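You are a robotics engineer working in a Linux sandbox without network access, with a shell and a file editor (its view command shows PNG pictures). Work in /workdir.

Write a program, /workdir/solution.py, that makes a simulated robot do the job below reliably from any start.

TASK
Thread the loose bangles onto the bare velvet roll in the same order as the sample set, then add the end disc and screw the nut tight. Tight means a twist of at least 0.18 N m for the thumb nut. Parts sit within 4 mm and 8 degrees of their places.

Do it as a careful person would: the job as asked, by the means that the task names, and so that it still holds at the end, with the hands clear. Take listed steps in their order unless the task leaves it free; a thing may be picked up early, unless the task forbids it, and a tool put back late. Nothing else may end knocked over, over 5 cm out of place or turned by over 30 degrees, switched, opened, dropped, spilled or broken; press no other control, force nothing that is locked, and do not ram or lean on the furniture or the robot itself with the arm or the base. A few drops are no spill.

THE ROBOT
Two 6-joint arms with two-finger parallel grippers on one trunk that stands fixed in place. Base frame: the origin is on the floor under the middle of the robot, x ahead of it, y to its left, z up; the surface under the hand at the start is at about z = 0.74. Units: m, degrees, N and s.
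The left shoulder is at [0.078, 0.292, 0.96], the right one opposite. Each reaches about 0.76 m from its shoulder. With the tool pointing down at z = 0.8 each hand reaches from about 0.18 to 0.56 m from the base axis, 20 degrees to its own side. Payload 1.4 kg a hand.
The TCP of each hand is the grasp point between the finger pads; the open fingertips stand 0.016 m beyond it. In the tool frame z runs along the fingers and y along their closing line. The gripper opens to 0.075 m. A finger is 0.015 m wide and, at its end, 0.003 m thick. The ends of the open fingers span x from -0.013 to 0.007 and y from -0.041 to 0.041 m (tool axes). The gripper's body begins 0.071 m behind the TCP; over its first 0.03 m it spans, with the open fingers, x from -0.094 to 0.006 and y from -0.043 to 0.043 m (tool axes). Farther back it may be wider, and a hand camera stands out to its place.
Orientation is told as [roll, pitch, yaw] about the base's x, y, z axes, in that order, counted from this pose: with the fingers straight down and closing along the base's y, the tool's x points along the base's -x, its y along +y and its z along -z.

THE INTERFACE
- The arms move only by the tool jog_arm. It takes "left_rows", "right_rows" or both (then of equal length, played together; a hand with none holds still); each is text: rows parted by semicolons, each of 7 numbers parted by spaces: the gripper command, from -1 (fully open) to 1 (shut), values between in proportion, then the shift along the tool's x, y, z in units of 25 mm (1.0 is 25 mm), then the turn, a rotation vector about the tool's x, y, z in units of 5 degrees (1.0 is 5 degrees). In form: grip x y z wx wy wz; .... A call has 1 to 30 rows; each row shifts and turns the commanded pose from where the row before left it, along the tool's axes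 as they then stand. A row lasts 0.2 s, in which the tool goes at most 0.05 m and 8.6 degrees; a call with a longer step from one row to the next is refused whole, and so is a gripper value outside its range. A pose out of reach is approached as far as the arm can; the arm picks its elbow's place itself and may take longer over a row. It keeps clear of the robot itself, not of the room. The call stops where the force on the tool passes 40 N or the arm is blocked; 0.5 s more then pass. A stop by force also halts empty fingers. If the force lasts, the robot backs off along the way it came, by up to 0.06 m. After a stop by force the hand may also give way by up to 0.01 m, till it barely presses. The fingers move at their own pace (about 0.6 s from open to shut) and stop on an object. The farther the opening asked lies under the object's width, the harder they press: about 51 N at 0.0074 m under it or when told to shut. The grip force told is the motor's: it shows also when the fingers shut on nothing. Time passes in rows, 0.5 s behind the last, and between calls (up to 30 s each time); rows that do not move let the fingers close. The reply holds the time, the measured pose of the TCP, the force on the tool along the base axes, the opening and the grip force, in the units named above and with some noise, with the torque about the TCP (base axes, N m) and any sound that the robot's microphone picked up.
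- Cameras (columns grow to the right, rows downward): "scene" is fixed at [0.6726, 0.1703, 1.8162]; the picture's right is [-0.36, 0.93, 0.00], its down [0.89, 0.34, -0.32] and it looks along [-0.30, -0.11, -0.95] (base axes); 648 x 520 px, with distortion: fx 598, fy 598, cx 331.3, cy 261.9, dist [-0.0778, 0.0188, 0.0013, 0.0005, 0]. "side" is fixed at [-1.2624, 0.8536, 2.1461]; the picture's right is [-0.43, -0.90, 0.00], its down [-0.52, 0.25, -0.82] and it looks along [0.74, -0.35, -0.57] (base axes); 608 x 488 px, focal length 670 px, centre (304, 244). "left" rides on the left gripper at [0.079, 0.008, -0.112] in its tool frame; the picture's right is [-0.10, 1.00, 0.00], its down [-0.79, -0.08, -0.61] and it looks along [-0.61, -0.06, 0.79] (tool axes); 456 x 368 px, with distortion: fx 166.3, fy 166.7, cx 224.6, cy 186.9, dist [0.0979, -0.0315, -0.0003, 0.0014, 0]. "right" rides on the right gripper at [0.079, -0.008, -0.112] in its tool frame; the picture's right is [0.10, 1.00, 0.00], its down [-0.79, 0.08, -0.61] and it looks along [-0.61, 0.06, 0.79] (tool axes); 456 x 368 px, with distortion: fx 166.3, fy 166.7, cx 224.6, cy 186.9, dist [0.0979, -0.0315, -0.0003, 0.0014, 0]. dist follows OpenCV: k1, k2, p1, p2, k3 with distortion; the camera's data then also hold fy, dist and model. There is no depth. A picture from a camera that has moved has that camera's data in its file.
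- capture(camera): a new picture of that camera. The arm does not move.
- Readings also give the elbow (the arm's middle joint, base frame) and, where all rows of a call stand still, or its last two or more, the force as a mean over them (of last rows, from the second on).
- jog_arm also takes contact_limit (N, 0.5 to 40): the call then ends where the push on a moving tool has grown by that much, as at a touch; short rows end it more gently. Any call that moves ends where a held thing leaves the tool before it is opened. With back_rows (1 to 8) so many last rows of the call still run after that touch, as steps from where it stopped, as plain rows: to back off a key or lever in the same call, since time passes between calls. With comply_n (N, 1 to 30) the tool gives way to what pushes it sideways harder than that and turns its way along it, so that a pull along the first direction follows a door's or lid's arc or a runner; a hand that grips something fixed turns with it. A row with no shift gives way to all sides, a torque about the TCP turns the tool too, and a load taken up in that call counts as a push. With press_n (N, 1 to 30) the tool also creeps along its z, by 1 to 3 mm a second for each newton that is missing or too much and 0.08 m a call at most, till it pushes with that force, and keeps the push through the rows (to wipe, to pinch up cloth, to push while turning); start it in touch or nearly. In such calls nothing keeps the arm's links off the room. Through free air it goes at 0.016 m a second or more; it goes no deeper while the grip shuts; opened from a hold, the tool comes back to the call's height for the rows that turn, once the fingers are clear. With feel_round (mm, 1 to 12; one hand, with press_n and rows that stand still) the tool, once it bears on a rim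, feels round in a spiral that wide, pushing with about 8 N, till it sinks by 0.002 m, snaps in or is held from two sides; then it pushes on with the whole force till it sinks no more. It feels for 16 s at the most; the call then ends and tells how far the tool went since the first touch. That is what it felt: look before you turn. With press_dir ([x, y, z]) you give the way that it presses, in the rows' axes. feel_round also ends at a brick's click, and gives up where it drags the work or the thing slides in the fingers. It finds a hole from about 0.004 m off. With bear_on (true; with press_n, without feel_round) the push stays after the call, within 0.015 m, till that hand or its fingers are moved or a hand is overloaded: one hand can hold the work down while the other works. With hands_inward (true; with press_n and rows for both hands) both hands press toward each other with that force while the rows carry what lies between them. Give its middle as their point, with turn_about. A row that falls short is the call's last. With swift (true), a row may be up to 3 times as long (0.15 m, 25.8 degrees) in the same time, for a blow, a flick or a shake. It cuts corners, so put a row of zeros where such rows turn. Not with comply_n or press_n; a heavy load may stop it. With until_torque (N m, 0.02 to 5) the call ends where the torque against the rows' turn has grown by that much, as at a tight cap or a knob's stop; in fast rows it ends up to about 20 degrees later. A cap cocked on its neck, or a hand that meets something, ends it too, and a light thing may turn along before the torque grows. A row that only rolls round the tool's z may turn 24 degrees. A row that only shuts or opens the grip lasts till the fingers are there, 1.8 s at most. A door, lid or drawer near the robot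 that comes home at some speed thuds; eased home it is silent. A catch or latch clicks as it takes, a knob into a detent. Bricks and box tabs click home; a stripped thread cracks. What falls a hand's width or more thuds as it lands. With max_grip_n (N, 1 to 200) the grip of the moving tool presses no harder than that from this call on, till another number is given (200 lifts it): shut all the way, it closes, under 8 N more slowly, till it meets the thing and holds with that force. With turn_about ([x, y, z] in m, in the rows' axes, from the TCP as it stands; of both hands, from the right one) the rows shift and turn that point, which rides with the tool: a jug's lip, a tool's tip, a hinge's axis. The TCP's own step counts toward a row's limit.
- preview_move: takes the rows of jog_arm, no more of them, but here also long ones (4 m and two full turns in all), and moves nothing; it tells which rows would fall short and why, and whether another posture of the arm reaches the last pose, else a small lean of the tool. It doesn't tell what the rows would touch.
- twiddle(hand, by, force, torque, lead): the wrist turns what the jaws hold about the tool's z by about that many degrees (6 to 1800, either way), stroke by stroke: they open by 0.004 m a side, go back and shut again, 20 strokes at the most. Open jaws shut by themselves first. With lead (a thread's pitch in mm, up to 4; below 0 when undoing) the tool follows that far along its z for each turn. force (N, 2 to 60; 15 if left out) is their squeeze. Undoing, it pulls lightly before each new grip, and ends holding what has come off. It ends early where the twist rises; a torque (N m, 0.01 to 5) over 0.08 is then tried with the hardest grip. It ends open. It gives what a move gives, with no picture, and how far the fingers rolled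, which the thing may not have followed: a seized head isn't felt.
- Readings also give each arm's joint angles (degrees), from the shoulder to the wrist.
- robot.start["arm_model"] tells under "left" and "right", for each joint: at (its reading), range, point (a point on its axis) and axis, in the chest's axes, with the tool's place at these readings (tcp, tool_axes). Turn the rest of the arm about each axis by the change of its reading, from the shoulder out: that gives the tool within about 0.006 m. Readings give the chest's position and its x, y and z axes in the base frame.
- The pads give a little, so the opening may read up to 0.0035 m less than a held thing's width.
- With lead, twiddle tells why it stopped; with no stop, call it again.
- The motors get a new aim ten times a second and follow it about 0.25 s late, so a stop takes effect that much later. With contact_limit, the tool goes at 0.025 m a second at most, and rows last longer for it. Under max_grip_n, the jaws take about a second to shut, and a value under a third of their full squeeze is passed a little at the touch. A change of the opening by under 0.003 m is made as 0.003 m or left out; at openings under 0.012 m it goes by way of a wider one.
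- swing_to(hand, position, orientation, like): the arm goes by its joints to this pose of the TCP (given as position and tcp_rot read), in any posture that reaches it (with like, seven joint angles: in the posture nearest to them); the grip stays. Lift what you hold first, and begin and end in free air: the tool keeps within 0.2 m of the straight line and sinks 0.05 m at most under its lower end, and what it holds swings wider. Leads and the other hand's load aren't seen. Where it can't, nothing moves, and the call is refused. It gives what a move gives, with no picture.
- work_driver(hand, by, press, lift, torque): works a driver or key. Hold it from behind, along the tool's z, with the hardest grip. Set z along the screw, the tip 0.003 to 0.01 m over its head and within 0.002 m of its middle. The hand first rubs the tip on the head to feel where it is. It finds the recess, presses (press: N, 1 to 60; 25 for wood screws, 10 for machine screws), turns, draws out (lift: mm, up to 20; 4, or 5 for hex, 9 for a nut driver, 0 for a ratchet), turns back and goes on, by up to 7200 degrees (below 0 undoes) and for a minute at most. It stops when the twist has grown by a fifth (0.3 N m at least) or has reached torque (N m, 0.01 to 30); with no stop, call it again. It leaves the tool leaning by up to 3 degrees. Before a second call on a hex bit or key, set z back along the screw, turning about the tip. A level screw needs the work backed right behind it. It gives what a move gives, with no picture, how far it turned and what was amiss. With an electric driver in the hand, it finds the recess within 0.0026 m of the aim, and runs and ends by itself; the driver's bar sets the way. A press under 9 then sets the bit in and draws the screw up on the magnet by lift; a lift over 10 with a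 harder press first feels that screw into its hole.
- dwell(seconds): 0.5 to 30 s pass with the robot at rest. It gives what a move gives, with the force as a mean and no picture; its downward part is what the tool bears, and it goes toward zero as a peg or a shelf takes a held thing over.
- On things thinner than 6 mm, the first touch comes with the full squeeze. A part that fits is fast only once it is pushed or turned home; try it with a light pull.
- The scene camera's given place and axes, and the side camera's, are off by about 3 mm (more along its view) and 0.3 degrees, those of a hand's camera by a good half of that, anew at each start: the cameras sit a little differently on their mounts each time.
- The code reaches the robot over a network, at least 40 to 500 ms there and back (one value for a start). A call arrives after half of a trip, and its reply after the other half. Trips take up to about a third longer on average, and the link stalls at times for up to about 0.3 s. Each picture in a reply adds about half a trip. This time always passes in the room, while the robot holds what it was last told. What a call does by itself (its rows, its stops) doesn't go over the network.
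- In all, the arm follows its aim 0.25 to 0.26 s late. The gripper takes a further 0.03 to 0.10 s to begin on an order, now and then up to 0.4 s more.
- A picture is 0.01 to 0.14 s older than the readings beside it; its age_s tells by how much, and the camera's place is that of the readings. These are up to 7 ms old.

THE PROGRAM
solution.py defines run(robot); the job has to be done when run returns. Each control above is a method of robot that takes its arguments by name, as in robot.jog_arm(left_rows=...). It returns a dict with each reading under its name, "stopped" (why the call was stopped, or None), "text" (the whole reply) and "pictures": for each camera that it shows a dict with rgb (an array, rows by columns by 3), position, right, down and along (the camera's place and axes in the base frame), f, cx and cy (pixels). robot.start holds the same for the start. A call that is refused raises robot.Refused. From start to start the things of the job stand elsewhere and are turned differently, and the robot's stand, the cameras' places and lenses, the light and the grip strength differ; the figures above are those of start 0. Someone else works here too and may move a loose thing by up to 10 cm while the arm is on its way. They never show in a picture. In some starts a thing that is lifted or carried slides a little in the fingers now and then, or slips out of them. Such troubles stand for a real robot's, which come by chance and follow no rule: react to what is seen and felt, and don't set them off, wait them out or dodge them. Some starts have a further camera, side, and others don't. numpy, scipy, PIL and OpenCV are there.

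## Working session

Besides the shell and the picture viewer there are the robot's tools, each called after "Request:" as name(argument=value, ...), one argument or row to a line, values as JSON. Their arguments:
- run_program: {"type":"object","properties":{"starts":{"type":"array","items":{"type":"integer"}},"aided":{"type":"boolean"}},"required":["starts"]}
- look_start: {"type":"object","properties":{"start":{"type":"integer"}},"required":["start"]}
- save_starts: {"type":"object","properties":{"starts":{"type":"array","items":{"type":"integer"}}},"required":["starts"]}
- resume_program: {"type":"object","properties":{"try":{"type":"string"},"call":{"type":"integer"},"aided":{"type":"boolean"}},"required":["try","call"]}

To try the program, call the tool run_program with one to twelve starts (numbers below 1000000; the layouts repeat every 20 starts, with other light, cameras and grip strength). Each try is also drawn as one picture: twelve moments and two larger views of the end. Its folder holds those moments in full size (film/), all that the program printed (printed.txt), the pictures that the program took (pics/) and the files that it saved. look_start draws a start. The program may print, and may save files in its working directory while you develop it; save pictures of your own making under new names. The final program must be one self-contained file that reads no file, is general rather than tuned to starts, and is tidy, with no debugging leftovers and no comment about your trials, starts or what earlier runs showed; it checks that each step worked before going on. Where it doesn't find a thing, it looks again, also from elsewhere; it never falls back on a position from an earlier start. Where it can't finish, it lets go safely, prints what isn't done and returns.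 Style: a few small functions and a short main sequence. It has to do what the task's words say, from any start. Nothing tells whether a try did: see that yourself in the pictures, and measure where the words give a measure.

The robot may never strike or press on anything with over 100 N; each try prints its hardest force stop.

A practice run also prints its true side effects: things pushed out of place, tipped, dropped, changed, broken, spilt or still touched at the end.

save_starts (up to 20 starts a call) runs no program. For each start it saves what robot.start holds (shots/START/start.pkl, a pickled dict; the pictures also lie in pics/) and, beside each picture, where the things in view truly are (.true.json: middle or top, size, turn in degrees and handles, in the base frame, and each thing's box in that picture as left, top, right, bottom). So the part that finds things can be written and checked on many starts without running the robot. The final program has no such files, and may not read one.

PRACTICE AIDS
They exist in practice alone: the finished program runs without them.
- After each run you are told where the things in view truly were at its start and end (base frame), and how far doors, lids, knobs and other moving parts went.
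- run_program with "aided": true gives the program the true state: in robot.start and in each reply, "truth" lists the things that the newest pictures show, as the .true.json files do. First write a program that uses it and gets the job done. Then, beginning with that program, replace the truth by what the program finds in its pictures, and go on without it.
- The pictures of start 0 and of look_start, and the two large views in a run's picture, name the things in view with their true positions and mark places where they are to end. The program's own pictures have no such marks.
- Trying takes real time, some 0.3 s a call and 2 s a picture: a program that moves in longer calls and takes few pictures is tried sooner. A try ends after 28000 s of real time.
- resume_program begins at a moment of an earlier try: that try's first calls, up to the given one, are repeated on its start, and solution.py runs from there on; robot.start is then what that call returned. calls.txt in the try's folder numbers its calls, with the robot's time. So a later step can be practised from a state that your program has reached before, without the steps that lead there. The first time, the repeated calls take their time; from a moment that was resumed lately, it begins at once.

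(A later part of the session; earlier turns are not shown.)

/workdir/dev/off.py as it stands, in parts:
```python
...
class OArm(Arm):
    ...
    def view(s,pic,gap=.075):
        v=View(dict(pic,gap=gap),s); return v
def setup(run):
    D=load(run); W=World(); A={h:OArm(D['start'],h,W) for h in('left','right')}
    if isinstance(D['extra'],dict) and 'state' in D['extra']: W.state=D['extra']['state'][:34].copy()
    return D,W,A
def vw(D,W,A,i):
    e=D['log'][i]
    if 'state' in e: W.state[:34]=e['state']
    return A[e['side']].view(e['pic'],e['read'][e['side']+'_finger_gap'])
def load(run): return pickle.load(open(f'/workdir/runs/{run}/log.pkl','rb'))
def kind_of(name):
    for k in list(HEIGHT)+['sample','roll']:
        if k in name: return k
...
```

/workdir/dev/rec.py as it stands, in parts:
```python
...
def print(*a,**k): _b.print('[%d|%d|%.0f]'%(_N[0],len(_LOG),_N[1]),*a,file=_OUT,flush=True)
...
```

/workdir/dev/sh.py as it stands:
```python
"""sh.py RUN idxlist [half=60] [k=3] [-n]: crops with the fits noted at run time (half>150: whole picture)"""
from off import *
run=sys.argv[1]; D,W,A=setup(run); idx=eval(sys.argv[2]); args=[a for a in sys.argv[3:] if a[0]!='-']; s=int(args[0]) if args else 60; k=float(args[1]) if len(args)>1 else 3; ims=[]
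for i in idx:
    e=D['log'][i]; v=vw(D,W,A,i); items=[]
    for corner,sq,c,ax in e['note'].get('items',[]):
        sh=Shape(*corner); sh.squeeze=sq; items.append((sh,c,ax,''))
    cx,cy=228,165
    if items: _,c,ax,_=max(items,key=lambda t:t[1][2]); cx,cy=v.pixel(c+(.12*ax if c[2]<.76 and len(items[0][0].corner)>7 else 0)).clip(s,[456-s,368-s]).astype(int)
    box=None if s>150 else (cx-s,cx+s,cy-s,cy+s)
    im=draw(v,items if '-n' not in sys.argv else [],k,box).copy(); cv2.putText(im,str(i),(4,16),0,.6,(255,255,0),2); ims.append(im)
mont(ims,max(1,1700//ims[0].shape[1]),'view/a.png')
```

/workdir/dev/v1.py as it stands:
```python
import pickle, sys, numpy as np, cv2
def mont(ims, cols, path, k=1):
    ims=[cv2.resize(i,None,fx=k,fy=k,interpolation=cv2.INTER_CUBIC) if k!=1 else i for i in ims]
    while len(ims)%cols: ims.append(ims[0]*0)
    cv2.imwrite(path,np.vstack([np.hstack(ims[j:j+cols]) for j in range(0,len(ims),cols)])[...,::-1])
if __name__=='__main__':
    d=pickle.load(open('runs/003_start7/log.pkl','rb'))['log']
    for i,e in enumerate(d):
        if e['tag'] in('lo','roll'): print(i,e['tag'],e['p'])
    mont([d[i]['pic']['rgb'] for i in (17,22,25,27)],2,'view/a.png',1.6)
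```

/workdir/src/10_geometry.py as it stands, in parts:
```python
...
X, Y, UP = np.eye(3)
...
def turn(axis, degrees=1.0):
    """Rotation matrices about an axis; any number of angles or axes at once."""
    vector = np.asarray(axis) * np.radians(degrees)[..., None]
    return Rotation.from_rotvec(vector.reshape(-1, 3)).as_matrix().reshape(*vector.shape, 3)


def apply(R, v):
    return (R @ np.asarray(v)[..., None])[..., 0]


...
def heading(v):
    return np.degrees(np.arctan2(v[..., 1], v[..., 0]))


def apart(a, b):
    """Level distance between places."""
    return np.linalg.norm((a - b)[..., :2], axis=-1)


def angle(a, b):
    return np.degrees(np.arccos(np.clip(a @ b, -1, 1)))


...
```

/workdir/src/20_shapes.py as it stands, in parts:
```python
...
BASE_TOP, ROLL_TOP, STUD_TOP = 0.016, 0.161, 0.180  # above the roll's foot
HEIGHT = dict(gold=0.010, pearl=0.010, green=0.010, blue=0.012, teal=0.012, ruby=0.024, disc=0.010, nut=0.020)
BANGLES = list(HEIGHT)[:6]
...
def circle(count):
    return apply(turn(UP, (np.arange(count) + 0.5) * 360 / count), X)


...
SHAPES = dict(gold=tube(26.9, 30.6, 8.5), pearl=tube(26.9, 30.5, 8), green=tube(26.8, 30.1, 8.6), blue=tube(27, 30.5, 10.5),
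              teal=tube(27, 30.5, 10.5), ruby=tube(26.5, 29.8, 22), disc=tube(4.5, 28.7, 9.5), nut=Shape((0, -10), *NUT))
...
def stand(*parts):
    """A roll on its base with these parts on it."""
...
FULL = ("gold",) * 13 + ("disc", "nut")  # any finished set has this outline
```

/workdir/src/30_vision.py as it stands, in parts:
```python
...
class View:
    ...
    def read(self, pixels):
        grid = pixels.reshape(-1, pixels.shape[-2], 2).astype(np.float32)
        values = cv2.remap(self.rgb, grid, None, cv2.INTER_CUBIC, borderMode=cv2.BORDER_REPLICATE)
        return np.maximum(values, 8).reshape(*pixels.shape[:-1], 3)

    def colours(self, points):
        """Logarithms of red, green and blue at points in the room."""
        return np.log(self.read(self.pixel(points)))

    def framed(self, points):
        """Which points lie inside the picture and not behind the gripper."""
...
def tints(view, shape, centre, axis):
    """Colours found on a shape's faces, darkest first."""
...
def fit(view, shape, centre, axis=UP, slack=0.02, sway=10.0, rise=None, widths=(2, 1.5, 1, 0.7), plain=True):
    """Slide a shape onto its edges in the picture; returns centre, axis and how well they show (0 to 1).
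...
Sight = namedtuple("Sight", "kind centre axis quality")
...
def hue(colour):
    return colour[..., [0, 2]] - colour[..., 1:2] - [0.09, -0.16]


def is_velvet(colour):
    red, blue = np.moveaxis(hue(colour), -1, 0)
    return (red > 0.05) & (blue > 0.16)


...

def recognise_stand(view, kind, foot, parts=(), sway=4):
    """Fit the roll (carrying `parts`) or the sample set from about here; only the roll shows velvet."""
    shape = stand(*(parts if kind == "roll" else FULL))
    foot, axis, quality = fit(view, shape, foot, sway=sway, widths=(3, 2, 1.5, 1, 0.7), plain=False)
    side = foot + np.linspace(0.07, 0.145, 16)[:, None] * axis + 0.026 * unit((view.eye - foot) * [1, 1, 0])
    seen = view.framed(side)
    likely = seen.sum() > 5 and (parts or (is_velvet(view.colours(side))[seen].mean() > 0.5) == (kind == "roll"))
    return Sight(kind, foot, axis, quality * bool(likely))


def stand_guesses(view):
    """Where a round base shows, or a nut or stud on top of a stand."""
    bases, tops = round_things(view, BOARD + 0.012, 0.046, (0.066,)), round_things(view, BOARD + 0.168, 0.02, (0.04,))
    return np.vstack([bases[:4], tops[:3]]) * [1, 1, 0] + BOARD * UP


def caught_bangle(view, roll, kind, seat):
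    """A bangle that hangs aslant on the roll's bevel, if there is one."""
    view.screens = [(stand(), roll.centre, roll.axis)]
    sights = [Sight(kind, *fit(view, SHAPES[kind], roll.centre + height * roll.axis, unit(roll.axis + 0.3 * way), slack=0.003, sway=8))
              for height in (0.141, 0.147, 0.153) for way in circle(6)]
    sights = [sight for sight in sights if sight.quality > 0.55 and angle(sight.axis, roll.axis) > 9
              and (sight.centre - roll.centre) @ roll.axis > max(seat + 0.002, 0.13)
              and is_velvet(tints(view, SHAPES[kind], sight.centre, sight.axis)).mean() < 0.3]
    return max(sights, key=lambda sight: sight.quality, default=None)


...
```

```bash
cd /workdir; cat dev/x_tol.py dev/x_thread.py; ls runs | awk -F_ '{print $1}' | uniq -c | tr '\n' ' '; for r in runs/021* runs/022*; do echo "## $r"; grep -v -e track -e 'grip miss' -e inspect -e watch $r/out.txt | cut -c1-170 | tail -8; done | head -70
```

```text
SHIFT=np.zeros(3)
def run(robot):
    global SHIFT
    world = World()
    arms = [Arm(robot, side, world) for side in ("left", "right")]
    arms[0].other, arms[1].other = arms[::-1]
    start_up(arms); survey(arms)
    world.parts=('gold','teal','pearl','blue','green')*2+('ruby','disc','nut')
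    offs=[(0,0),(0,0),(0,0),(0,0),(0,0),(1.2,0),(-1.2,0),(0,1.2),(2,0),(-2,0)]
    for kind,off in zip(world.parts,offs):
        print('=====',kind,off)
        arm,yaw=fetch(arms,kind,.15); SHIFT=turn(UP,yaw)@[*off,0]/1000
        centre_over(arm,yaw,-.0065+HEIGHT[kind]/2,.0006)
        arm.grip(OPEN); v=arm.other.look(); dbg('pic',v); r=_true('bare',np.zeros(3)); t=_true(kind,np.array(r['centre'])); print('RESULT',t['centre'],t['tilt'],r['centre'])
        if t['centre'][2]>.89: return
        let_go(arm); world.stack+=(kind,); v=arm.other.look(); s=find_stand(v,'roll'); dbg('read',v,s,read_stack(v,s.centre,s.axis))
    for a in arms: a.park()

def run(robot):
    world = World()
    arms = [Arm(robot, side, world) for side in ("left", "right")]
    arms[0].other, arms[1].other = arms[::-1]
    start_up(arms); survey(arms)
    order=read_sample(arms); world.parts=order+('disc','nut')
    for kind in order:
        print('=====',kind); thread(arms,kind)
    for a in arms: a.park()
      1 002       2 003       2 004       1 006       1 007       1 008       1 009       1 010       1 011       1 012       2 013       8 014       1 015       1 016       4 017       2 018       3 019       2 020       2 021       2 022       2 023       4 024      12 025 ## runs/021_start200
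  File "solution.py", line 1081, in run
    centre_over(arm,yaw,-.007+HEIGHT[kind]/2,.0006)
    ~~~~~~~~~~~^^^^^^^^^^^^^^^^^^^^^^^^^^^^^^^^^^^^
  File "solution.py", line 1035, in centre_over
    raise Setback(f"the {arm.held.kind} part cannot be centred over the roll")
<run_path>.Setback: the gold part cannot be centred over the roll

[93|35|277] cpu 49.70748195
## runs/021_start203
[67|23|202]   low (+1.1 -1.1 +190.6) q0.74 t0.4 z+1.2 gold q0.70 in (+1.6 +0.6 +13.8) lean 24.3 gap 57.6 F4.2 TRUE (-1.3 -0.4 +192.0) tilt 1/0 
[69|24|205]   low (-4.7 +6.8 +179.4) q0.71 t0.4 z+0.1 gold q0.73 in (+2.8 +0.7 +12.0) lean 24.7 gap 57.6 F3.4 TRUE (-7.5 +7.3 +181.0) tilt 0/0 miss (-5.1 +3.5 +4.3)
[71|25|207]   low (+0.2 -0.4 +155.9) q0.72 t0.2 z+0.2 gold q0.59 in (+2.2 +1.3 +13.2) lean 24.1 gap 57.6 F4.3 TRUE (-1.8 -1.3 +158.0) tilt 0/0 miss (+0.4 +0.2 -2.5)
[73|26|210]   low (+0.8 +0.2 +164.6) q0.72 t0.3 z-0.1 gold q0.70 in (+2.4 +0.6 +12.7) lean 24.5 gap 57.6 F4.2 TRUE (-0.9 +0.5 +166.0) tilt 0/0 miss (+1.2 +0.5 +5.3)
[75|27|212]   low (+0.1 +1.1 +156.5) q0.68 t0.3 z+0.5 gold q0.61 in (+2.0 +1.1 +13.5) lean 23.7 gap 57.6 F4.2 TRUE (-1.8 +0.9 +159.0) tilt 1/0 miss (+0.0 +0.3 -1.7)
[77|28|214]   low (-0.5 +0.6 +160.5) q0.72 t0.2 z+0.4 gold q0.72 in (+2.9 +1.0 +12.0) lean 24.6 gap 57.6 F3.9 TRUE (-3.1 +0.5 +163.0) tilt 0/0 miss (-0.4 +0.7 +1.6)
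[80|29|216] RESULT [0.52, -0.068, 0.9] 41 [0.528, -0.065, 0.841]
[80|29|216] cpu 54.772348521
## runs/022_start200
                      ~~~^^^^^^^^^^^^^^^^^^^^^^^^^
  File "solution.py", line 1035, in offsets
    middle = see_held(arm, view)
  File "solution.py", line 974, in see_held
    raise Setback(f"the {kind} part is not in the fingers")
<run_path>.Setback: the pearl part is not in the fingers

[143|51|412] cpu 54.967345772
## runs/022_start203
[186|79|386]   low (+0.5 +1.0 +2.3) TRUE(+0.5 +0.9 +3.0) 2/0 own+2.7 q0.70/0.73/0.57 q0.71 in(+0.2 +0.6 +14.7) L24.7/-0 g57.6 m(-0.1 +0.5 +3.6)
[189|81|389]   low (-1.1 +0.4 -3.1) TRUE(+0.5 +0.9 -2.0) 1/0 own+2.9 q0.73/0.70/0.54 q0.59 in(+0.1 +0.7 +15.8) L25.4/-1 g57.6 m(+0.2 +0.6 -1.4)
[192|83|391]   low (+1.9 -1.2 -0.4) TRUE(+1.8 -0.9 +1.0) 2/0 own+4.3 q0.73/0.73/0.58 q0.64 in(+0.1 +0.4 +15.6) L25.3/1 g57.6 m(+0.4 -0.9 +1.4)
[195|85|394]   low (-1.0 -0.3 -3.8) TRUE(+0.0 +0.0 -3.0) 2/0 own+3.4 q0.71/0.70/0.54 q0.63 in(-0.2 +0.9 +16.4) L25.3/-1 g57.6 m(+0.5 -0.6 -2.7)
[198|87|396]   low (+0.7 -1.0 -0.1) TRUE(+0.9 -0.5 +2.0) 2/0 own+2.9 q0.73/0.72/0.56 q0.63 in(+0.5 +0.3 +15.2) L25.8/1 g57.6 m(-0.6 -0.3 +2.2)
[201|89|399]   low (+0.2 +0.3 +0.1) TRUE(+0.5 +0.9 +1.0) 2/0 own+1.7 q0.72/0.71/0.57 q0.65 in(+0.8 +0.5 +14.2) L25.6/0 g57.6 m(+0.1 -0.0 +0.8)
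[203|90|401] RESULT [0.528, -0.064, 0.898] 19 [0.528, -0.065, 0.841]
[203|90|401] cpu 62.681520501
```

```bash
cd /workdir; grep -h -B1 -A2 ' poke ' runs/025_start40[129]/out.txt | cut -c1-170 | head -60; python3 - <<'E'
import pickle
D=pickle.load(open('runs/025_start401/log.pkl','rb'))
for t in D['log'][33]['truth']:
    if 'bare' in t['name'] or 'pearl' in t['name']: print(t)
E
```

```text
[91|32|246] check q0.68  | CAUGHT z145 tilt 13 q0.67 [(0.897, 18)]
[91|32|246] poke 14.4 left 55.683 62.859
[99|33|268] sunk 0.022
[105|34|289] check q0.78  | CAUGHT z144 tilt 15 q0.60 [(0.897, 18)]
[105|34|289] poke 14.362 left 65.769 72.004
[115|35|320] sunk 0.02
[116|35|322] heard: thud
--
[116|40|328] check q0.68 pearl pearl | CAUGHT z152 tilt 20 q0.64 [(0.905, 18)]
[116|40|328] poke 14.33 left 109.875 108.003
[124|41|353] sunk 0.024
[130|42|377] check q0.71 pearl | None [(0.905, 17)]
--
[650|198|2703] check q0.71 pearl | CAUGHT z151 tilt 15 q0.56 [(0.905, 17)]
[650|198|2703] poke 14.522 left 89.794 93.871
[658|199|2734] sunk 0.024
[664|200|2758] check q0.72 pearl | None [(0.904, 16)]
--
[1155|349|4910] check q0.72 pearl | CAUGHT z151 tilt 15 q0.55 [(0.904, 16)]
[1155|349|4910] poke 14.317 left -30.256 152.72
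[1164|350|4942] sunk 0.022
[1170|351|4966] check q0.70 pearl | CAUGHT z152 tilt 15 q0.56 [(0.902, 12)]
[1170|351|4966] poke 14.441 left 99.862 99.555
[1180|352|5001] sunk 0.026
[1184|353|5015] check q0.70 pearl ruby | None [(0.794, 0)]
--
[1256|377|5170] check q0.66 pearl ruby blue | CAUGHT z145 tilt 12 q0.74 [(0.898, 17)]
[1256|377|5170] poke 14.518 left 99.776 -74.201
[1265|378|5200] sunk 0.02
[1271|379|5224] check q0.72 pearl ruby blue | CAUGHT z144 tilt 18 q0.70 [(0.897, 18)]
[1271|379|5224] poke 14.542 left 99.731 -77.856
[1279|380|5253] sunk 0.022
[1285|381|5277] check q0.72 pearl pearl pearl blue | CAUGHT z144 tilt 18 q0.69 [(0.897, 19)]
[1285|381|5277] poke 14.552 left 99.69 -78.194
[1293|382|5307] sunk 0.022
[1299|383|5331] check q0.72 pearl ruby blue | CAUGHT z144 tilt 19 q0.69 [(0.898, 20)]
[1299|383|5331] poke 14.552 left 99.759 -77.947
[1307|384|5361] sunk 0.021
[1311|385|5374] check q0.74 pearl ruby blue | None [(0.898, 19)]
--
[1362|402|5477] check q0.68 pearl pearl pearl blue | CAUGHT z152 tilt 11 q0.61 [(0.897, 19), (0.905, 19)]
[1362|402|5477] poke 14.427 right 136.287 -46.722
[1374|403|5514] sunk 0.026
[1378|404|5527] check q0.72 pearl ruby blue | None [(0.898, 19), (0.906, 19)]
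--
[180|58|491] check q0.66 pearl pearl | CAUGHT z147 tilt 14 q0.62 [(0.903, 13)]
[180|58|491] poke 13.915 right -173.437 9.752
[188|59|516] sunk 0.024
[194|60|540] check q0.64 pearl ruby | None [(0.794, 0)]
--
[236|74|637] check q0.66 pearl ruby | CAUGHT z146 tilt 21 q0.66 [(0.899, 18)]
[236|74|637] poke 14.379 right 116.439 115.537
[244|75|660] sunk 0.023
[250|76|683] check q0.69 pearl ruby | CAUGHT z147 tilt 18 q0.58 [(0.9, 19)]
[250|76|683] poke 14.198 right 86.577 86.471
[260|77|719] sunk 0.023
[266|78|743] check q0.71 pearl ruby | None [(0.899, 20)]
{'name': 'bare bangle roll', 'centre': [0.397, 0.064, 0.841], 'size': [0.11, 0.11, 0.18], 'yaw': -113.0, 'tilt': 0, 'foot_top_z': [0.751, 0.931]}
{'name': 'pearl bangle', 'centre': [0.335, -0.355, 0.751], 'size': [0.063, 0.063, 0.01], 'yaw': -168.0, 'tilt': 13, 'foot_top_z': [0.738, 0.765]}
{'name': 'pearl bangle', 'centre': [0.396, 0.063, 0.897], 'size': [0.063, 0.063, 0.01], 'yaw': -108.0, 'tilt': 18, 'foot_top_z': [0.881, 0.914]}
```

```bash
cd /workdir; grep -h ' check ' runs/025_start4*/out.txt | wc -l; for r in 401 402 407 409 410 417; do echo "## $r"; grep -h ' check ' runs/025_start$r/out.txt | cut -c1-120 | head -12; done; python3 dev/sh.py 025_start409 "[43,57,59,73,75,77]" 70 4 -n
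```

```text
90
## 401
[91|32|246] check q0.68  | CAUGHT z145 tilt 13 q0.67 [(0.897, 18)]
[105|34|289] check q0.78  | CAUGHT z144 tilt 15 q0.60 [(0.897, 18)]
[121|36|342] check q0.81 pearl | None [(0.778, 0)]
[167|54|431] check q0.68 pearl | None [(0.907, 41)]
[171|55|444] check q0.75 pearl | None [(0.907, 41)]
[274|83|858] check q0.75 pearl | None [(0.907, 41)]
[276|84|860] check q0.75 pearl | None [(0.907, 41)]
[299|88|954] check q0.75 pearl | None [(0.907, 41)]
[301|89|956] check q0.76 pearl | None [(0.907, 41)]
[308|90|985] check q0.75 pearl | None [(0.907, 41)]
[310|91|987] check q0.76 pearl | None [(0.907, 41)]
[317|92|1016] check q0.75 pearl | None [(0.907, 41)]
## 402
[81|28|251] check q0.67 pearl pearl | None [(0.778, 0)]
[116|40|328] check q0.68 pearl pearl | CAUGHT z152 tilt 20 q0.64 [(0.905, 18)]
[130|42|377] check q0.71 pearl | None [(0.905, 17)]
[132|43|379] check q0.72 pearl | None [(0.905, 17)]
[412|124|1646] check q0.70 pearl | None [(0.905, 17)]
[414|125|1648] check q0.72 pearl | None [(0.905, 17)]
[650|198|2703] check q0.71 pearl | CAUGHT z151 tilt 15 q0.56 [(0.905, 17)]
[664|200|2758] check q0.72 pearl | None [(0.904, 16)]
[666|201|2760] check q0.73 pearl | None [(0.904, 16)]
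[906|274|3813] check q0.71 pearl | None [(0.904, 16)]
[908|275|3821] check q0.71 pearl | None [(0.904, 16)]
[1153|348|4902] check q0.72 pearl | None [(0.904, 16)]
## 407
[83|25|254] check q0.77 ruby | None []
[115|37|312] check q0.64 ruby | None [(0.785, 0)]
[119|38|327] check q0.72 ruby | None [(0.785, 0)]
[370|119|1381] check q0.73 ruby | None [(0.785, 0)]
[375|120|1402] check q0.71 ruby pearl | None [(0.785, 0)]
[414|132|1483] check q0.67 ruby | CAUGHT z151 tilt 32 q0.59 [(0.9, 33)]
[428|134|1525] check q0.72 ruby | None [(0.9, 33)]
[433|135|1546] check q0.69 ruby pearl | None [(0.9, 33)]
[479|149|1640] check q0.60 ruby | CAUGHT z147 tilt 23 q0.57 [(0.912, 32), (0.899, 32)]
[491|151|1677] check q0.73 ruby | None [(0.912, 32), (0.899, 32)]
[496|152|1698] check q0.71 ruby pearl | None [(0.912, 32), (0.899, 32)]
[727|227|2646] check q0.72 ruby | None [(0.912, 32), (0.899, 32)]
## 409
[110|34|331] check q0.68 pearl pearl | None [(0.778, 0)]
[180|58|491] check q0.66 pearl pearl | CAUGHT z147 tilt 14 q0.62 [(0.903, 13)]
[194|60|540] check q0.64 pearl ruby | None [(0.794, 0)]
[236|74|637] check q0.66 pearl ruby | CAUGHT z146 tilt 21 q0.66 [(0.899, 18)]
[250|76|683] check q0.69 pearl ruby | CAUGHT z147 tilt 18 q0.58 [(0.9, 19)]
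[266|78|743] check q0.71 pearl ruby | None [(0.899, 20)]
[268|79|746] check q0.70 pearl ruby | None [(0.899, 20)]
[314|95|847] check q0.65 pearl ruby | None [(0.913, 12), (0.899, 19)]
[318|96|864] check q0.68 pearl ruby | None [(0.913, 12), (0.899, 19)]
[547|167|1885] check q0.68 pearl ruby | None [(0.913, 12), (0.899, 19)]
[549|168|1888] check q0.71 pearl ruby | None [(0.913, 12), (0.899, 19)]
[746|232|2730] check q0.68 pearl ruby | None [(0.913, 12), (0.899, 19)]
## 410
[86|30|253] check q0.66 pearl pearl | None [(0.778, 0)]
[226|79|786] check q0.75 pearl | None []
[231|80|808] check q0.72 pearl | None []
[370|129|1333] check q0.74 pearl | None []
[375|130|1354] check q0.71 pearl | None []
[517|179|1895] check q0.71 pearl | None []
[519|180|1902] check q0.70 pearl | None []
[659|229|2429] check q0.75 pearl | None []
[664|230|2450] check q0.71 pearl | None []
[806|279|2990] check q0.70 pearl | None []
[808|280|2997] check q0.69 pearl | None []
[950|329|3539] check q0.72 pearl | None []
## 417
[85|30|249] check q0.62  | CAUGHT z152 tilt 34 q0.70 [(0.899, 32)]
```

View /workdir/view/a.png

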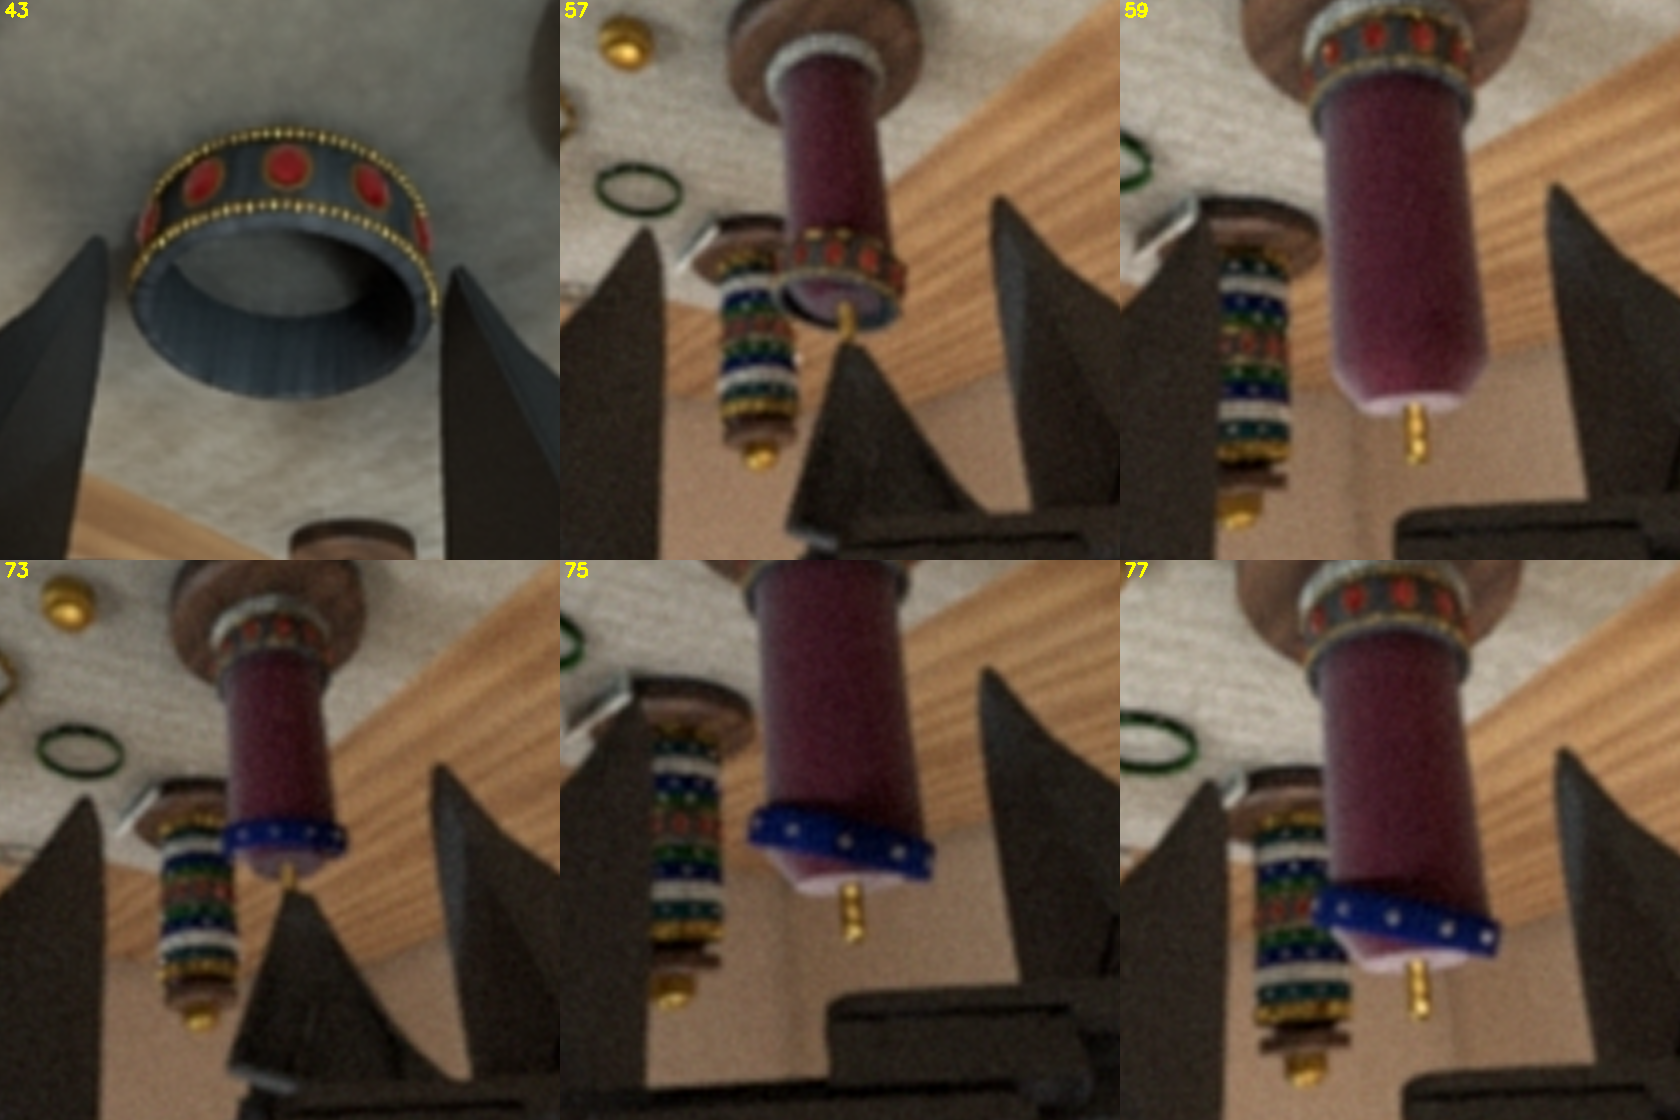

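```bash
cd /workdir; rm -f view/*.png; cat > dev/e1.py <<'E'
# collect front-of-roll colour strips with truth
from off import *
import os
out=[]
for run in sorted(os.listdir('/workdir/runs')):
    if run[:3] not in('023','024','025') or not os.path.exists(f'/workdir/runs/{run}/log.pkl'): continue
    D,W,A=setup(run); n=0; last=None
    for i,e in enumerate(D['log']):
        it=e['note'].get('items',[])
        if not it or not e['truth'] or 'read' in e['note']: continue
        roll=[t for t in it if len(t[0])>=7 and t[2][2]<.76]
        if not roll or 'miss' in e['note']: continue
        r=[t for t in e['truth'] if 'bare' in t['name']]
        if not r or apart(np.array(r[0]['centre']),roll[0][2])>.03: continue
        on=sorted((t['centre'][2]-.751,kind_of(t['name']),t['tilt']) for t in e['truth'] if 'bangle' in t['name'] and 'roll' not in t['name'] and 'sample' not in t['name'] and apart(np.array(t['centre']),np.array(r[0]['centre']))<.02)
        v=vw(D,W,A,i); key=(str(on),tuple(np.round(v.eye/.03)))
        if key==last: continue
        last=key
        out.append(dict(run=run,i=i,on=on,foot=roll[0][2],axis=roll[0][3],pic=e['pic'],state=W.state[:34].copy(),side=e['side'],gap=v.gap,stack=e.get('stack'))); n+=1
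    print(run,n)
pickle.dump(out,open('/workdir/dev/strips.pkl','wb'))
E
python3 dev/e1.py | tr '\n' ' '
cat > dev/e2.py <<'E'
from off import *
S=pickle.load(open('/workdir/dev/strips.pkl','rb')); C={}; rows=[]; cache={}
for s in S:
    if s['run'] not in cache: cache={s['run']:setup(s['run'])}
    D,W,A=cache[s['run']]; v=vw(D,W,A,s['i'])
    ways=apply(turn(UP,heading(v.eye-s['foot'])+np.linspace(-45,45,19)),X); z=np.arange(.02,.149,.002)
    P=s['foot']+z[:,None,None]*s['axis']+.026*ways; c=v.colours(P); ok=v.framed(P.reshape(-1,3)).reshape(P.shape[:2]).all(1)
    bare=ok.copy()
    for zc,k,t in s['on']:
        bare&=abs(z-zc)>HEIGHT[k]/2+.012+.03*np.sin(np.radians(t))
        if t<4:
            p=s['foot']+(zc+np.linspace(-.3,.3,5)*HEIGHT[k])[:,None,None]*s['axis']+.03*ways
            if v.framed(p.reshape(-1,3)).all(): C.setdefault(k,[]).append((s['run'],v.colours(p).reshape(-1,3)))
    if bare.sum()>3: C.setdefault('velvet',[]).append((s['run'],c[bare].reshape(-1,3)))
pickle.dump(C,open('/workdir/dev/cols.pkl','wb'))
im=np.full((900,900,3),255,np.uint8); col=dict(velvet=(255,0,255),gold=(230,180,0),teal=(0,180,180),pearl=(150,150,150),blue=(0,0,255),green=(0,160,0),ruby=(0,0,0))
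for k,L in C.items():
    for run,c in L:
        h=hue(c[::7])
        for x,y in h: cv2.circle(im,(int(450+x*350),int(450-y*350)),1,col[k],-1)
cv2.line(im,(450,0),(450,900),(0,0,0)); cv2.line(im,(0,450),(900,450),(0,0,0)); mont([im],1,'view/a.png')
for run in sorted({r for r,_ in C['velvet']}):
    c=np.vstack([c for r,c in C['velvet'] if r==run]); h=hue(c); print(run,len(c),np.percentile(h,[2,50,98],axis=0).T.round(2).ravel(),'L',np.percentile(c.mean(1),[2,50,98]).round(1))
E
python3 dev/e2.py
```

```text
023_start200 0 023_start203 0 024_start200 4 024_start203 9 024_start206 7 024_start211 11 025_start300 7 025_start303 21 025_start306 20 025_start307 18 025_start312 19 025_start316 20 025_start401 20 025_start402 42 025_start407 28 025_start409 34 025_start410 16 025_start417 4 024_start200 4636 [0.08 0.37 0.57 0.08 0.26 0.36] L [4.1 4.3 4.6]
024_start203 9272 [0.15 0.47 0.67 0.05 0.25 0.37] L [3.6 3.9 4.4]
024_start206 8113 [0.12 0.38 0.6  0.14 0.29 0.38] L [3.6 4.  4.3]
024_start211 12122 [0.24 0.54 0.75 0.01 0.25 0.38] L [3.5 4.1 4.7]
025_start300 8569 [0.12 0.45 0.65 0.09 0.31 0.43] L [3.4 3.9 4.4]
025_start303 25935 [0.12 0.43 0.73 0.06 0.25 0.37] L [3.2 3.8 4.3]
025_start306 24073 [0.15 0.5  0.73 0.06 0.28 0.41] L [3.4 3.8 4.3]
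025_start307 22078 [ 0.17  0.52  0.74 -0.02  0.16  0.32] L [3.4 3.9 4.3]
025_start312 23446 [0.2  0.53 0.8  0.06 0.25 0.44] L [3.5 4.4 5. ]
025_start316 24700 [0.09 0.39 0.66 0.15 0.33 0.44] L [3.6 4.2 4.6]
025_start401 16283 [0.17 0.45 0.65 0.14 0.28 0.38] L [3.5 4.1 4.4]
025_start402 27759 [0.1  0.4  0.61 0.13 0.34 0.42] L [3.7 4.3 4.6]
025_start407 19437 [0.21 0.52 0.74 0.05 0.18 0.32] L [3.5 3.8 4.2]
025_start409 24111 [0.2  0.53 0.71 0.05 0.28 0.41] L [3.5 3.9 4.4]
025_start410 16340 [0.14 0.5  0.68 0.04 0.26 0.37] L [3.6 4.  4.5]
025_start417 4560 [0.18 0.45 0.63 0.01 0.26 0.38] L [3.4 3.8 4.3]
```

View /workdir/view/a.png

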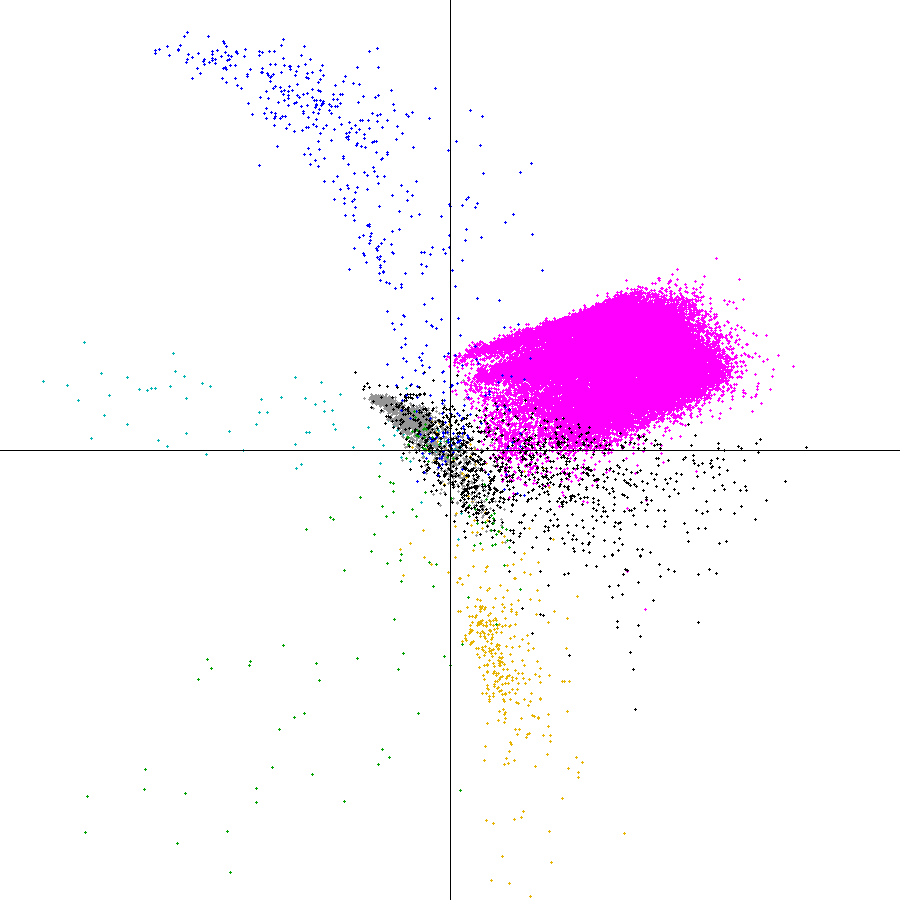

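```bash
cd /workdir; rm -f view/*.png; python3 - <<'E'
import re
s=open('src/30_vision.py').read()
s=s.replace("return (red > 0.05) & (blue > 0.16)","return (red > 0.05) & (blue > 0.15 - 0.2 * red) & (blue < 0.5)")
a=s.index('def recognise_stand'); b=s.index('def stand_guesses')
s=s[:a]+'''def velvet_profile(view, roll):
    """Heights up the front of a stand, and the share of each that shows bare velvet."""
    heights = np.arange(0.008, 0.160, 0.001)[:, None, None]
    ways = apply(turn(UP, heading(view.eye - roll.centre) + np.linspace(-40, 40, 17)), X)
    points = roll.centre + heights * roll.axis + np.interp(heights, [0.15, ROLL_TOP], [0.0258, 0.017]) * ways
    return heights.ravel(), np.where(view.framed(points), is_velvet(view.colours(points)), 0.5).mean(1)


def stack_top(view, roll):
    """The height above the roll's foot at which the bangles end."""
    heights, bare = velvet_profile(view, roll)
    return heights[np.argmin(np.cumsum(bare - 0.5))]


def fit_stand(view, kind, foot, parts=(), sway=4):
    """Fit the roll (carrying `parts`) or the sample set from about here."""
    shape = stand(*(parts if kind == "roll" else FULL))
    return Sight(kind, *fit(view, shape, foot, sway=sway, widths=(3, 2, 1.5, 1, 0.7), plain=False))


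def recognise_stand(view, kind, foot):
    """Fit a stand that is not on the map yet; only the roll shows velvet."""
    sight = fit_stand(view, kind, foot)
    velvet = velvet_profile(view, sight)[1][60:140].mean()
    return sight._replace(quality=sight.quality * (velvet > 0.6 if kind == "roll" else velvet < 0.35))


'''+s[b:]
a=s.index('def caught_bangle'); b=s.index('BANDS =')
s=s[:a]+'''def caught_bangle(view, roll, kind):
    """The best fit of a bangle that hangs aslant on the roll's top; its quality counts only as far as it hides the velvet."""
    view.screens, sights = [(stand(), roll.centre, roll.axis)], []
    for tilt, height in (17, 0.142), (32, 0.143), (41, 0.146):
        for way in circle(8):
            axis, off = turn(np.cross(roll.axis, way), tilt) @ roll.axis, 0.027 * (1 - np.cos(np.radians(tilt)))
            guess = roll.centre + (height + HEIGHT[kind] * 0.4) * roll.axis + off * way
            centre, axis, quality = fit(view, SHAPES[kind], guess, axis, slack=0.002, sway=6, widths=(2, 1.2, 0.7))
            sights.append(Sight(kind, centre, axis, quality * (1 - is_velvet(tints(view, SHAPES[kind], centre, axis)).mean())))
    return max(sights, key=lambda sight: sight.quality)


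'''+s[b:]
open('src/30_vision.py','w').write(s)
E
cat > dev/e3.py <<'E'
from off import *
S=pickle.load(open('/workdir/dev/strips.pkl','rb')); cache={}; rng=np.random.default_rng(0); seen=Counter()
for s in S:
    flat=[o for o in s['on'] if o[2]<5]; hung=[o for o in s['on'] if o[2]>=5]
    if len(hung)>1 or s['run'][9]=='3': continue
    key=(s['run'],len(flat),len(hung)); seen[key]+=1
    if seen[key]>3: continue
    if s['run'] not in cache: cache={s['run']:setup(s['run'])}
    D,W,A=cache[s['run']]; v=vw(D,W,A,s['i']); v.screens=[]
    roll=Sight('roll',s['foot'],s['axis'],1); top=.016+sum(HEIGHT[o[1]] for o in flat)
    k=hung[0][1] if hung else rng.choice(BANGLES); t=time.time(); c=caught_bangle(v,roll,k)
    print(s['run'][9:],s['i'],'d%.0f/%.0f'%(apart(v.eye,roll.centre)*1000,(v.eye-roll.centre)[2]*1000),'top %.0f %+.0f'%(top*1000,(stack_top(v,roll)-top)*1000),k,'q%.2f z%.0f t%.0f h%.0f'%(c.quality,(c.centre-roll.centre)[2]*1000,angle(c.axis,UP),heading(c.axis)),'TRUE z%.0f t%d'%(hung[0][0]*1000,hung[0][2]) if hung else '')
print(time.time()-t)
E
python3 dev/e3.py
```

```text
200 24 d284/293 top 26 -4 ruby q0.38 z155 t41 h59 
200 26 d284/293 top 26 -3 blue q0.42 z151 t43 h52 
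200 28 d284/292 top 26 -4 blue q0.57 z152 t23 h55 
203 24 d291/299 top 26 -4 pearl q0.42 z156 t36 h-109 
203 26 d291/299 top 26 -3 pearl q0.47 z151 t36 h-61 
203 28 d291/298 top 26 -4 gold q0.54 z147 t27 h-85 
203 38 d291/301 top 38 -4 gold q0.40 z152 t47 h-73 
203 40 d291/300 top 38 -5 gold q0.62 z155 t37 h-109 
203 42 d291/299 top 38 -5 pearl q0.51 z150 t14 h-80 
206 24 d287/296 top 26 -6 teal q0.32 z151 t54 h101 
206 26 d287/296 top 26 -6 blue q0.41 z157 t36 h17 
206 28 d287/295 top 26 -6 ruby q0.53 z152 t21 h36 
211 24 d281/297 top 26 -4 blue q0.34 z148 t43 h-31 
211 26 d215/196 top 16 +3 blue q0.21 z147 t18 h31 
211 27 d207/200 top 16 +6 ruby q0.22 z154 t21 h-18 
211 34 d280/298 top 26 -4 teal q0.38 z148 t42 h-32 
211 36 d280/298 top 26 -4 blue q0.39 z148 t43 h-63 
211 46 d284/292 top 38 -8 blue q0.26 z150 t39 h23 
211 48 d285/292 top 38 -8 blue q0.38 z150 t41 h28 
211 50 d285/290 top 38 -8 ruby q0.55 z153 t27 h68 
401 22 d282/293 top 26 -5 pearl q0.26 z149 t43 h60 
401 24 d282/293 top 26 -5 teal q0.40 z152 t32 h18 
401 26 d282/292 top 26 -5 teal q0.48 z149 t28 h80 
401 31 d281/290 top 16 +5 pearl q0.64 z143 t12 h-112 TRUE z146 t18
401 33 d210/195 top 16 +4 pearl q0.60 z148 t22 h-120 TRUE z146 t18
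401 42 d280/288 top 26 +4 ruby q0.33 z156 t39 h55 TRUE z221 t12
401 53 d277/283 top 26 +3 ruby q0.71 z153 t40 h140 TRUE z156 t41
401 54 d210/190 top 26 +3 ruby q0.30 z154 t42 h132 TRUE z156 t41
402 22 d286/296 top 26 -6 gold q0.29 z150 t44 h63 
402 24 d287/296 top 26 -6 green q0.39 z149 t40 h59 
402 26 d286/295 top 26 -6 ruby q0.51 z154 t27 h34 
402 34 d284/296 top 50 -18 blue q0.28 z150 t42 h62 
402 36 d285/296 top 50 -18 gold q0.35 z150 t40 h57 
402 38 d284/296 top 50 -19 teal q0.56 z153 t26 h-6 
402 39 d283/294 top 26 +4 ruby q0.65 z152 t22 h-70 TRUE z154 t18
402 41 d211/198 top 26 +3 ruby q0.42 z154 t26 h-106 TRUE z154 t17
402 42 d211/195 top 26 +4 ruby q0.40 z156 t29 h-109 TRUE z154 t17
402 359 d282/301 top 62 -10 teal q0.29 z153 t52 h110 
402 361 d282/301 top 62 -10 ruby q0.49 z157 t34 h20 
402 363 d282/300 top 62 -10 pearl q0.46 z150 t26 h35 
402 371 d282/295 top 72 -6 gold q0.26 z149 t40 h-24 
402 373 d282/295 top 72 -5 ruby q0.50 z157 t35 h-60 
402 375 d282/295 top 72 -5 gold q0.54 z153 t33 h-54 
402 376 d280/292 top 62 +4 green q0.74 z144 t12 h125 TRUE z147 t17
402 378 d214/198 top 62 +4 green q0.66 z145 t17 h111 TRUE z146 t18
402 380 d214/198 top 62 +4 green q0.70 z145 t18 h107 TRUE z146 t19
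402 392 d285/293 top 72 -5 green q0.70 z146 t19 h102 TRUE z146 t19
402 394 d285/293 top 72 -5 green q0.69 z146 t18 h102 TRUE z146 t19
402 396 d285/291 top 72 -5 green q0.70 z146 t19 h103 TRUE z146 t19
407 24 d212/195 top 16 +6 blue q0.23 z148 t16 h27 
407 31 d281/296 top 40 -16 gold q0.39 z152 t47 h-110 
407 33 d280/296 top 40 -14 pearl q0.47 z149 t37 h-73 
407 35 d280/295 top 40 -16 green q0.46 z147 t27 h-70 
407 126 d281/293 top 52 -8 green q0.40 z150 t52 h-109 
407 128 d281/293 top 52 -9 green q0.44 z151 t39 h-66 
407 130 d281/293 top 52 -8 gold q0.45 z150 t27 h-76 
407 131 d282/294 top 40 +3 blue q0.53 z148 t33 h-34 TRUE z149 t33
407 133 d214/204 top 40 +3 blue q0.36 z150 t33 h-12 TRUE z149 t33
407 134 d208/192 top 40 +3 blue q0.12 z150 t36 h-150 TRUE z149 t33
407 141 d283/297 top 52 -8 blue q0.54 z148 t34 h-24 TRUE z149 t33
407 143 d283/298 top 52 -9 blue q0.59 z146 t32 h-34 TRUE z149 t33
407 147 d283/297 top 52 -8 blue q0.58 z147 t31 h-24 TRUE z148 t32
409 28 d286/296 top 26 -5 gold q0.41 z156 t38 h-106 
409 30 d286/296 top 26 -4 gold q0.47 z152 t30 h-67 
409 32 d287/296 top 26 -4 gold q0.55 z149 t34 h-97 
409 46 d285/297 top 50 -19 teal q0.28 z151 t38 h-56 
409 48 d285/296 top 50 -20 blue q0.48 z152 t39 h-54 
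409 50 d286/297 top 50 -20 blue q0.46 z150 t43 h-57 
409 57 d285/295 top 26 +4 ruby q0.61 z150 t9 h-173 TRUE z152 t13
409 66 d285/298 top 62 -10 pearl q0.31 z154 t30 h-88 
409 68 d285/298 top 62 -9 blue q0.48 z151 t34 h-16 
409 70 d285/297 top 62 -9 teal q0.47 z154 t37 h-58 
409 73 d286/297 top 50 +1 blue q0.64 z148 t22 h-74 TRUE z148 t18
409 75 d212/200 top 50 +2 blue q0.58 z146 t18 h-90 TRUE z149 t19
409 77 d213/201 top 50 +1 blue q0.52 z148 t17 h-107 TRUE z148 t20
409 85 d285/298 top 62 -10 blue q0.64 z148 t19 h-103 TRUE z148 t20
409 87 d285/297 top 62 -11 blue q0.59 z156 t32 h-13 TRUE z148 t20
409 89 d284/296 top 62 -10 blue q0.61 z147 t21 h-106 TRUE z148 t20
410 22 d284/301 top 26 -3 green q0.39 z150 t46 h-37 
410 24 d284/301 top 26 -2 green q0.51 z151 t33 h-23 
410 26 d285/301 top 26 -3 ruby q0.51 z154 t28 h-41 
417 22 d287/295 top 26 -4 teal q0.37 z152 t37 h-57 
417 24 d288/295 top 26 -4 ruby q0.52 z155 t44 h-59 
417 26 d287/294 top 26 -5 green q0.52 z149 t22 h-11 
417 29 d291/298 top 16 +6 pearl q0.71 z150 t35 h10 TRUE z148 t32
0.25100111961364746
```

```bash
cd /workdir; for r in 401 402 306; do echo "## $r"; grep -h -B2 'STOPPED' runs/025_start$r/out.txt | grep -v 'left the tool' | cut -c1-200 | head -14; done; echo; grep -h 'inspect' runs/025_start*/out.txt | grep -c none;  grep -h 'inspect' runs/025_start*/out.txt | grep -vc none; grep -h 'inspect' runs/025_start410/out.txt | cut -c1-150| head -14; python3 - <<'E'
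import pickle
for s in (401,402,306,410):
    D=pickle.load(open(f'runs/025_start{s}/log.pkl','rb'))
    print(s,[(t['name'][:6],t['centre']) for t in D['start']['truth'] if 'bare' in t['name'] or 'sample' in t['name'] or 'ruby' in t['name']], [t['name'] for t in D['start']['truth'] if 'bangle' not in t['name']])
E
```

```text
## 401
[59|20|197] track left pearl [0.365 0.214 0.755] tilt 0 pearl q0.57 d (+0.2 -0.1 +0.1) tilt 2 T(+9.9 -1.9 -0.7) tilt 0 m1(+0.9 +1.2 +0.4)
[59|20|197] grip miss (+1.1 +1.0 +0.2)
--
[133|40|379] track left ruby [0.518 0.211 0.76 ] tilt 19 ruby q0.54 d (+2.6 -0.7 +1.4) tilt 19 T(+12.5 -2.9 -2.3) tilt 21 m1(-1.5 +0.1 -0.5)
[133|40|379] grip miss (-3.2 +0.8 -1.4)
--
[261|81|808] inspect left green [0.451 0.421 0.742] tilt 0 green q0.62 d (+0.7 +0.0 -0.4) tilt 0 T(+10.9 -1.1 -2.6) tilt 0 
[264|82|823] inspect left blue [ 0.338 -0.157  0.757] tilt 0 none T(+9.1 -1.5 +0.1) tilt 0 
[269|82|845] STOPPED stopped in row 27 (right hand): the arm was blocked (forearm on something outside); the commanded pose is now the measured one
--
[284|86|900] inspect left gold [0.222 0.237 0.757] tilt 0 none T(+9.9 -0.2 +0.5) tilt 0 
[288|87|912] inspect left blue [ 0.341 -0.156  0.756] tilt 0 blue q0.82 d (-4.3 -1.6 +4.1) tilt 1 T(+12.0 -0.7 -1.1) tilt 0 
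[293|87|937] STOPPED stopped in row 15 (right hand): the arm was blocked; the commanded pose is now the measured one
--
## 402
[59|20|212] track left pearl [0.331 0.181 0.756] tilt 0 pearl q0.63 d (+0.2 -0.0 -0.1) tilt 1 T(-13.7 +0.5 +0.3) tilt 0 m1(+0.7 -0.2 -0.0)
[59|20|212] grip miss (+0.4 -0.5 -0.0)
--
[93|32|286] track left ruby [0.529 0.236 0.749] tilt 0 ruby q0.60 d (+0.3 -0.1 -0.8) tilt 0 T(-13.9 +0.2 -2.8) tilt 0 m1(+1.5 -1.4 +0.5)
[93|32|286] grip miss (+1.2 -1.6 +0.8)
--
[1194|357|5040] track left blue [ 0.263 -0.129  0.756] tilt 0 blue q0.75 d (-0.2 +0.3 +0.3) tilt 1 T(-13.5 +1.9 -1.0) tilt 0 m1(+0.8 -0.9 -0.1)
[1194|357|5040] grip miss (-0.4 -1.2 -0.3)
--
[1233|369|5123] track right green [ 0.314 -0.211  0.755] tilt 0 green q0.74 d (-0.1 +1.1 -0.8) tilt 0 T(-12.8 +1.1 -0.9) tilt 0 m1(+7.2 -2.2 +5.1)
[1233|369|5123] grip miss (+7.7 -0.6 +5.6)
--
[1323|390|5400] track left green [0.232 0.278 0.758] tilt 0 green q0.67 d (+0.4 +0.1 +0.1) tilt 1 T(-13.3 +3.4 +2.5) tilt 0 m1(-0.1 -0.5 -0.5)
[1323|390|5400] grip miss (-0.5 -0.6 -0.6)
## 306
[119|41|309]   low (-4.8 -0.6 +34.3) TRUE(-7.8 -0.3 +36.0) 10/0 own-0.8 q0.53/0.71/0.34 q0.48 in(+6.2 +1.0 +10.5) L26.2/0 g27.0 m1(-0.0 -0.4 +0.4)
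[122|43|311]   low (+0.2 +0.0 +31.7) TRUE(-2.2 +0.4 +34.0) 10/0 own+3.8 q0.52/0.74/0.33 q0.51 in(+6.2 +1.0 +10.4) L26.4/1 g27.0 m1(+0.5 -0.1 +0.1)
--
[402|131|1499] cap nut q0.00 (+0.0 +0.0 +0.0) ([0.379, -0.06, 0.94], 0)
[408|132|1522] inspect right gold [0.232 0.19  0.758] tilt 0 gold q0.68 d (+0.4 -0.6 +0.9) tilt 1 T(-4.3 +0.3 +2.1) tilt 0 
[410|132|1532] STOPPED stopped in row 15 (right hand): the force on the tool passed its limit at 40 N (the readings are from after the stop); the commanded pose is now the measured one
--
[573|183|2196] inspect right pearl [ 0.377 -0.384  0.751] tilt 11 none T(-8.7 +0.8 +0.4) tilt 11 
[578|184|2217] inspect left gold [ 0.256 -0.204  0.755] tilt 0 gold q0.62 d (+0.9 +0.7 +0.5) tilt 2 T(-8.1 +2.2 -0.9) tilt 0 
[581|184|2236] STOPPED stopped in row 5 (right hand): the force on the tool passed its limit at 46 N (the readings are from after the stop); the commanded pose is now the measured one

53
818
[49|17|184] inspect right pearl [0.495 0.098 0.753] tilt 0 pearl q0.61 d (-1.3 -2.0 +2.1) tilt 1 T(-7.2 -0.9 -3.5) tilt 0 
401 [('bare b', [0.397, 0.064, 0.841]), ('broad ', [0.506, 0.214, 0.762]), ('sample', [0.446, -0.206, 0.847])] ['end disc', 'thumb nut']
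402 [('bare b', [0.389, 0.029, 0.841]), ('broad ', [0.543, 0.236, 0.752]), ('sample', [0.444, -0.24, 0.847])] ['end disc', 'thumb nut']
306 [('bare b', [0.381, -0.059, 0.841]), ('broad ', [0.498, 0.152, 0.76]), ('sample', [0.442, -0.227, 0.847])] ['end disc', 'thumb nut']
410 [('bare b', [0.525, -0.075, 0.841]), ('broad ', [0.638, -0.048, 0.763]), ('sample', [0.594, -0.29, 0.847])] ['end disc', 'thumb nut']
```

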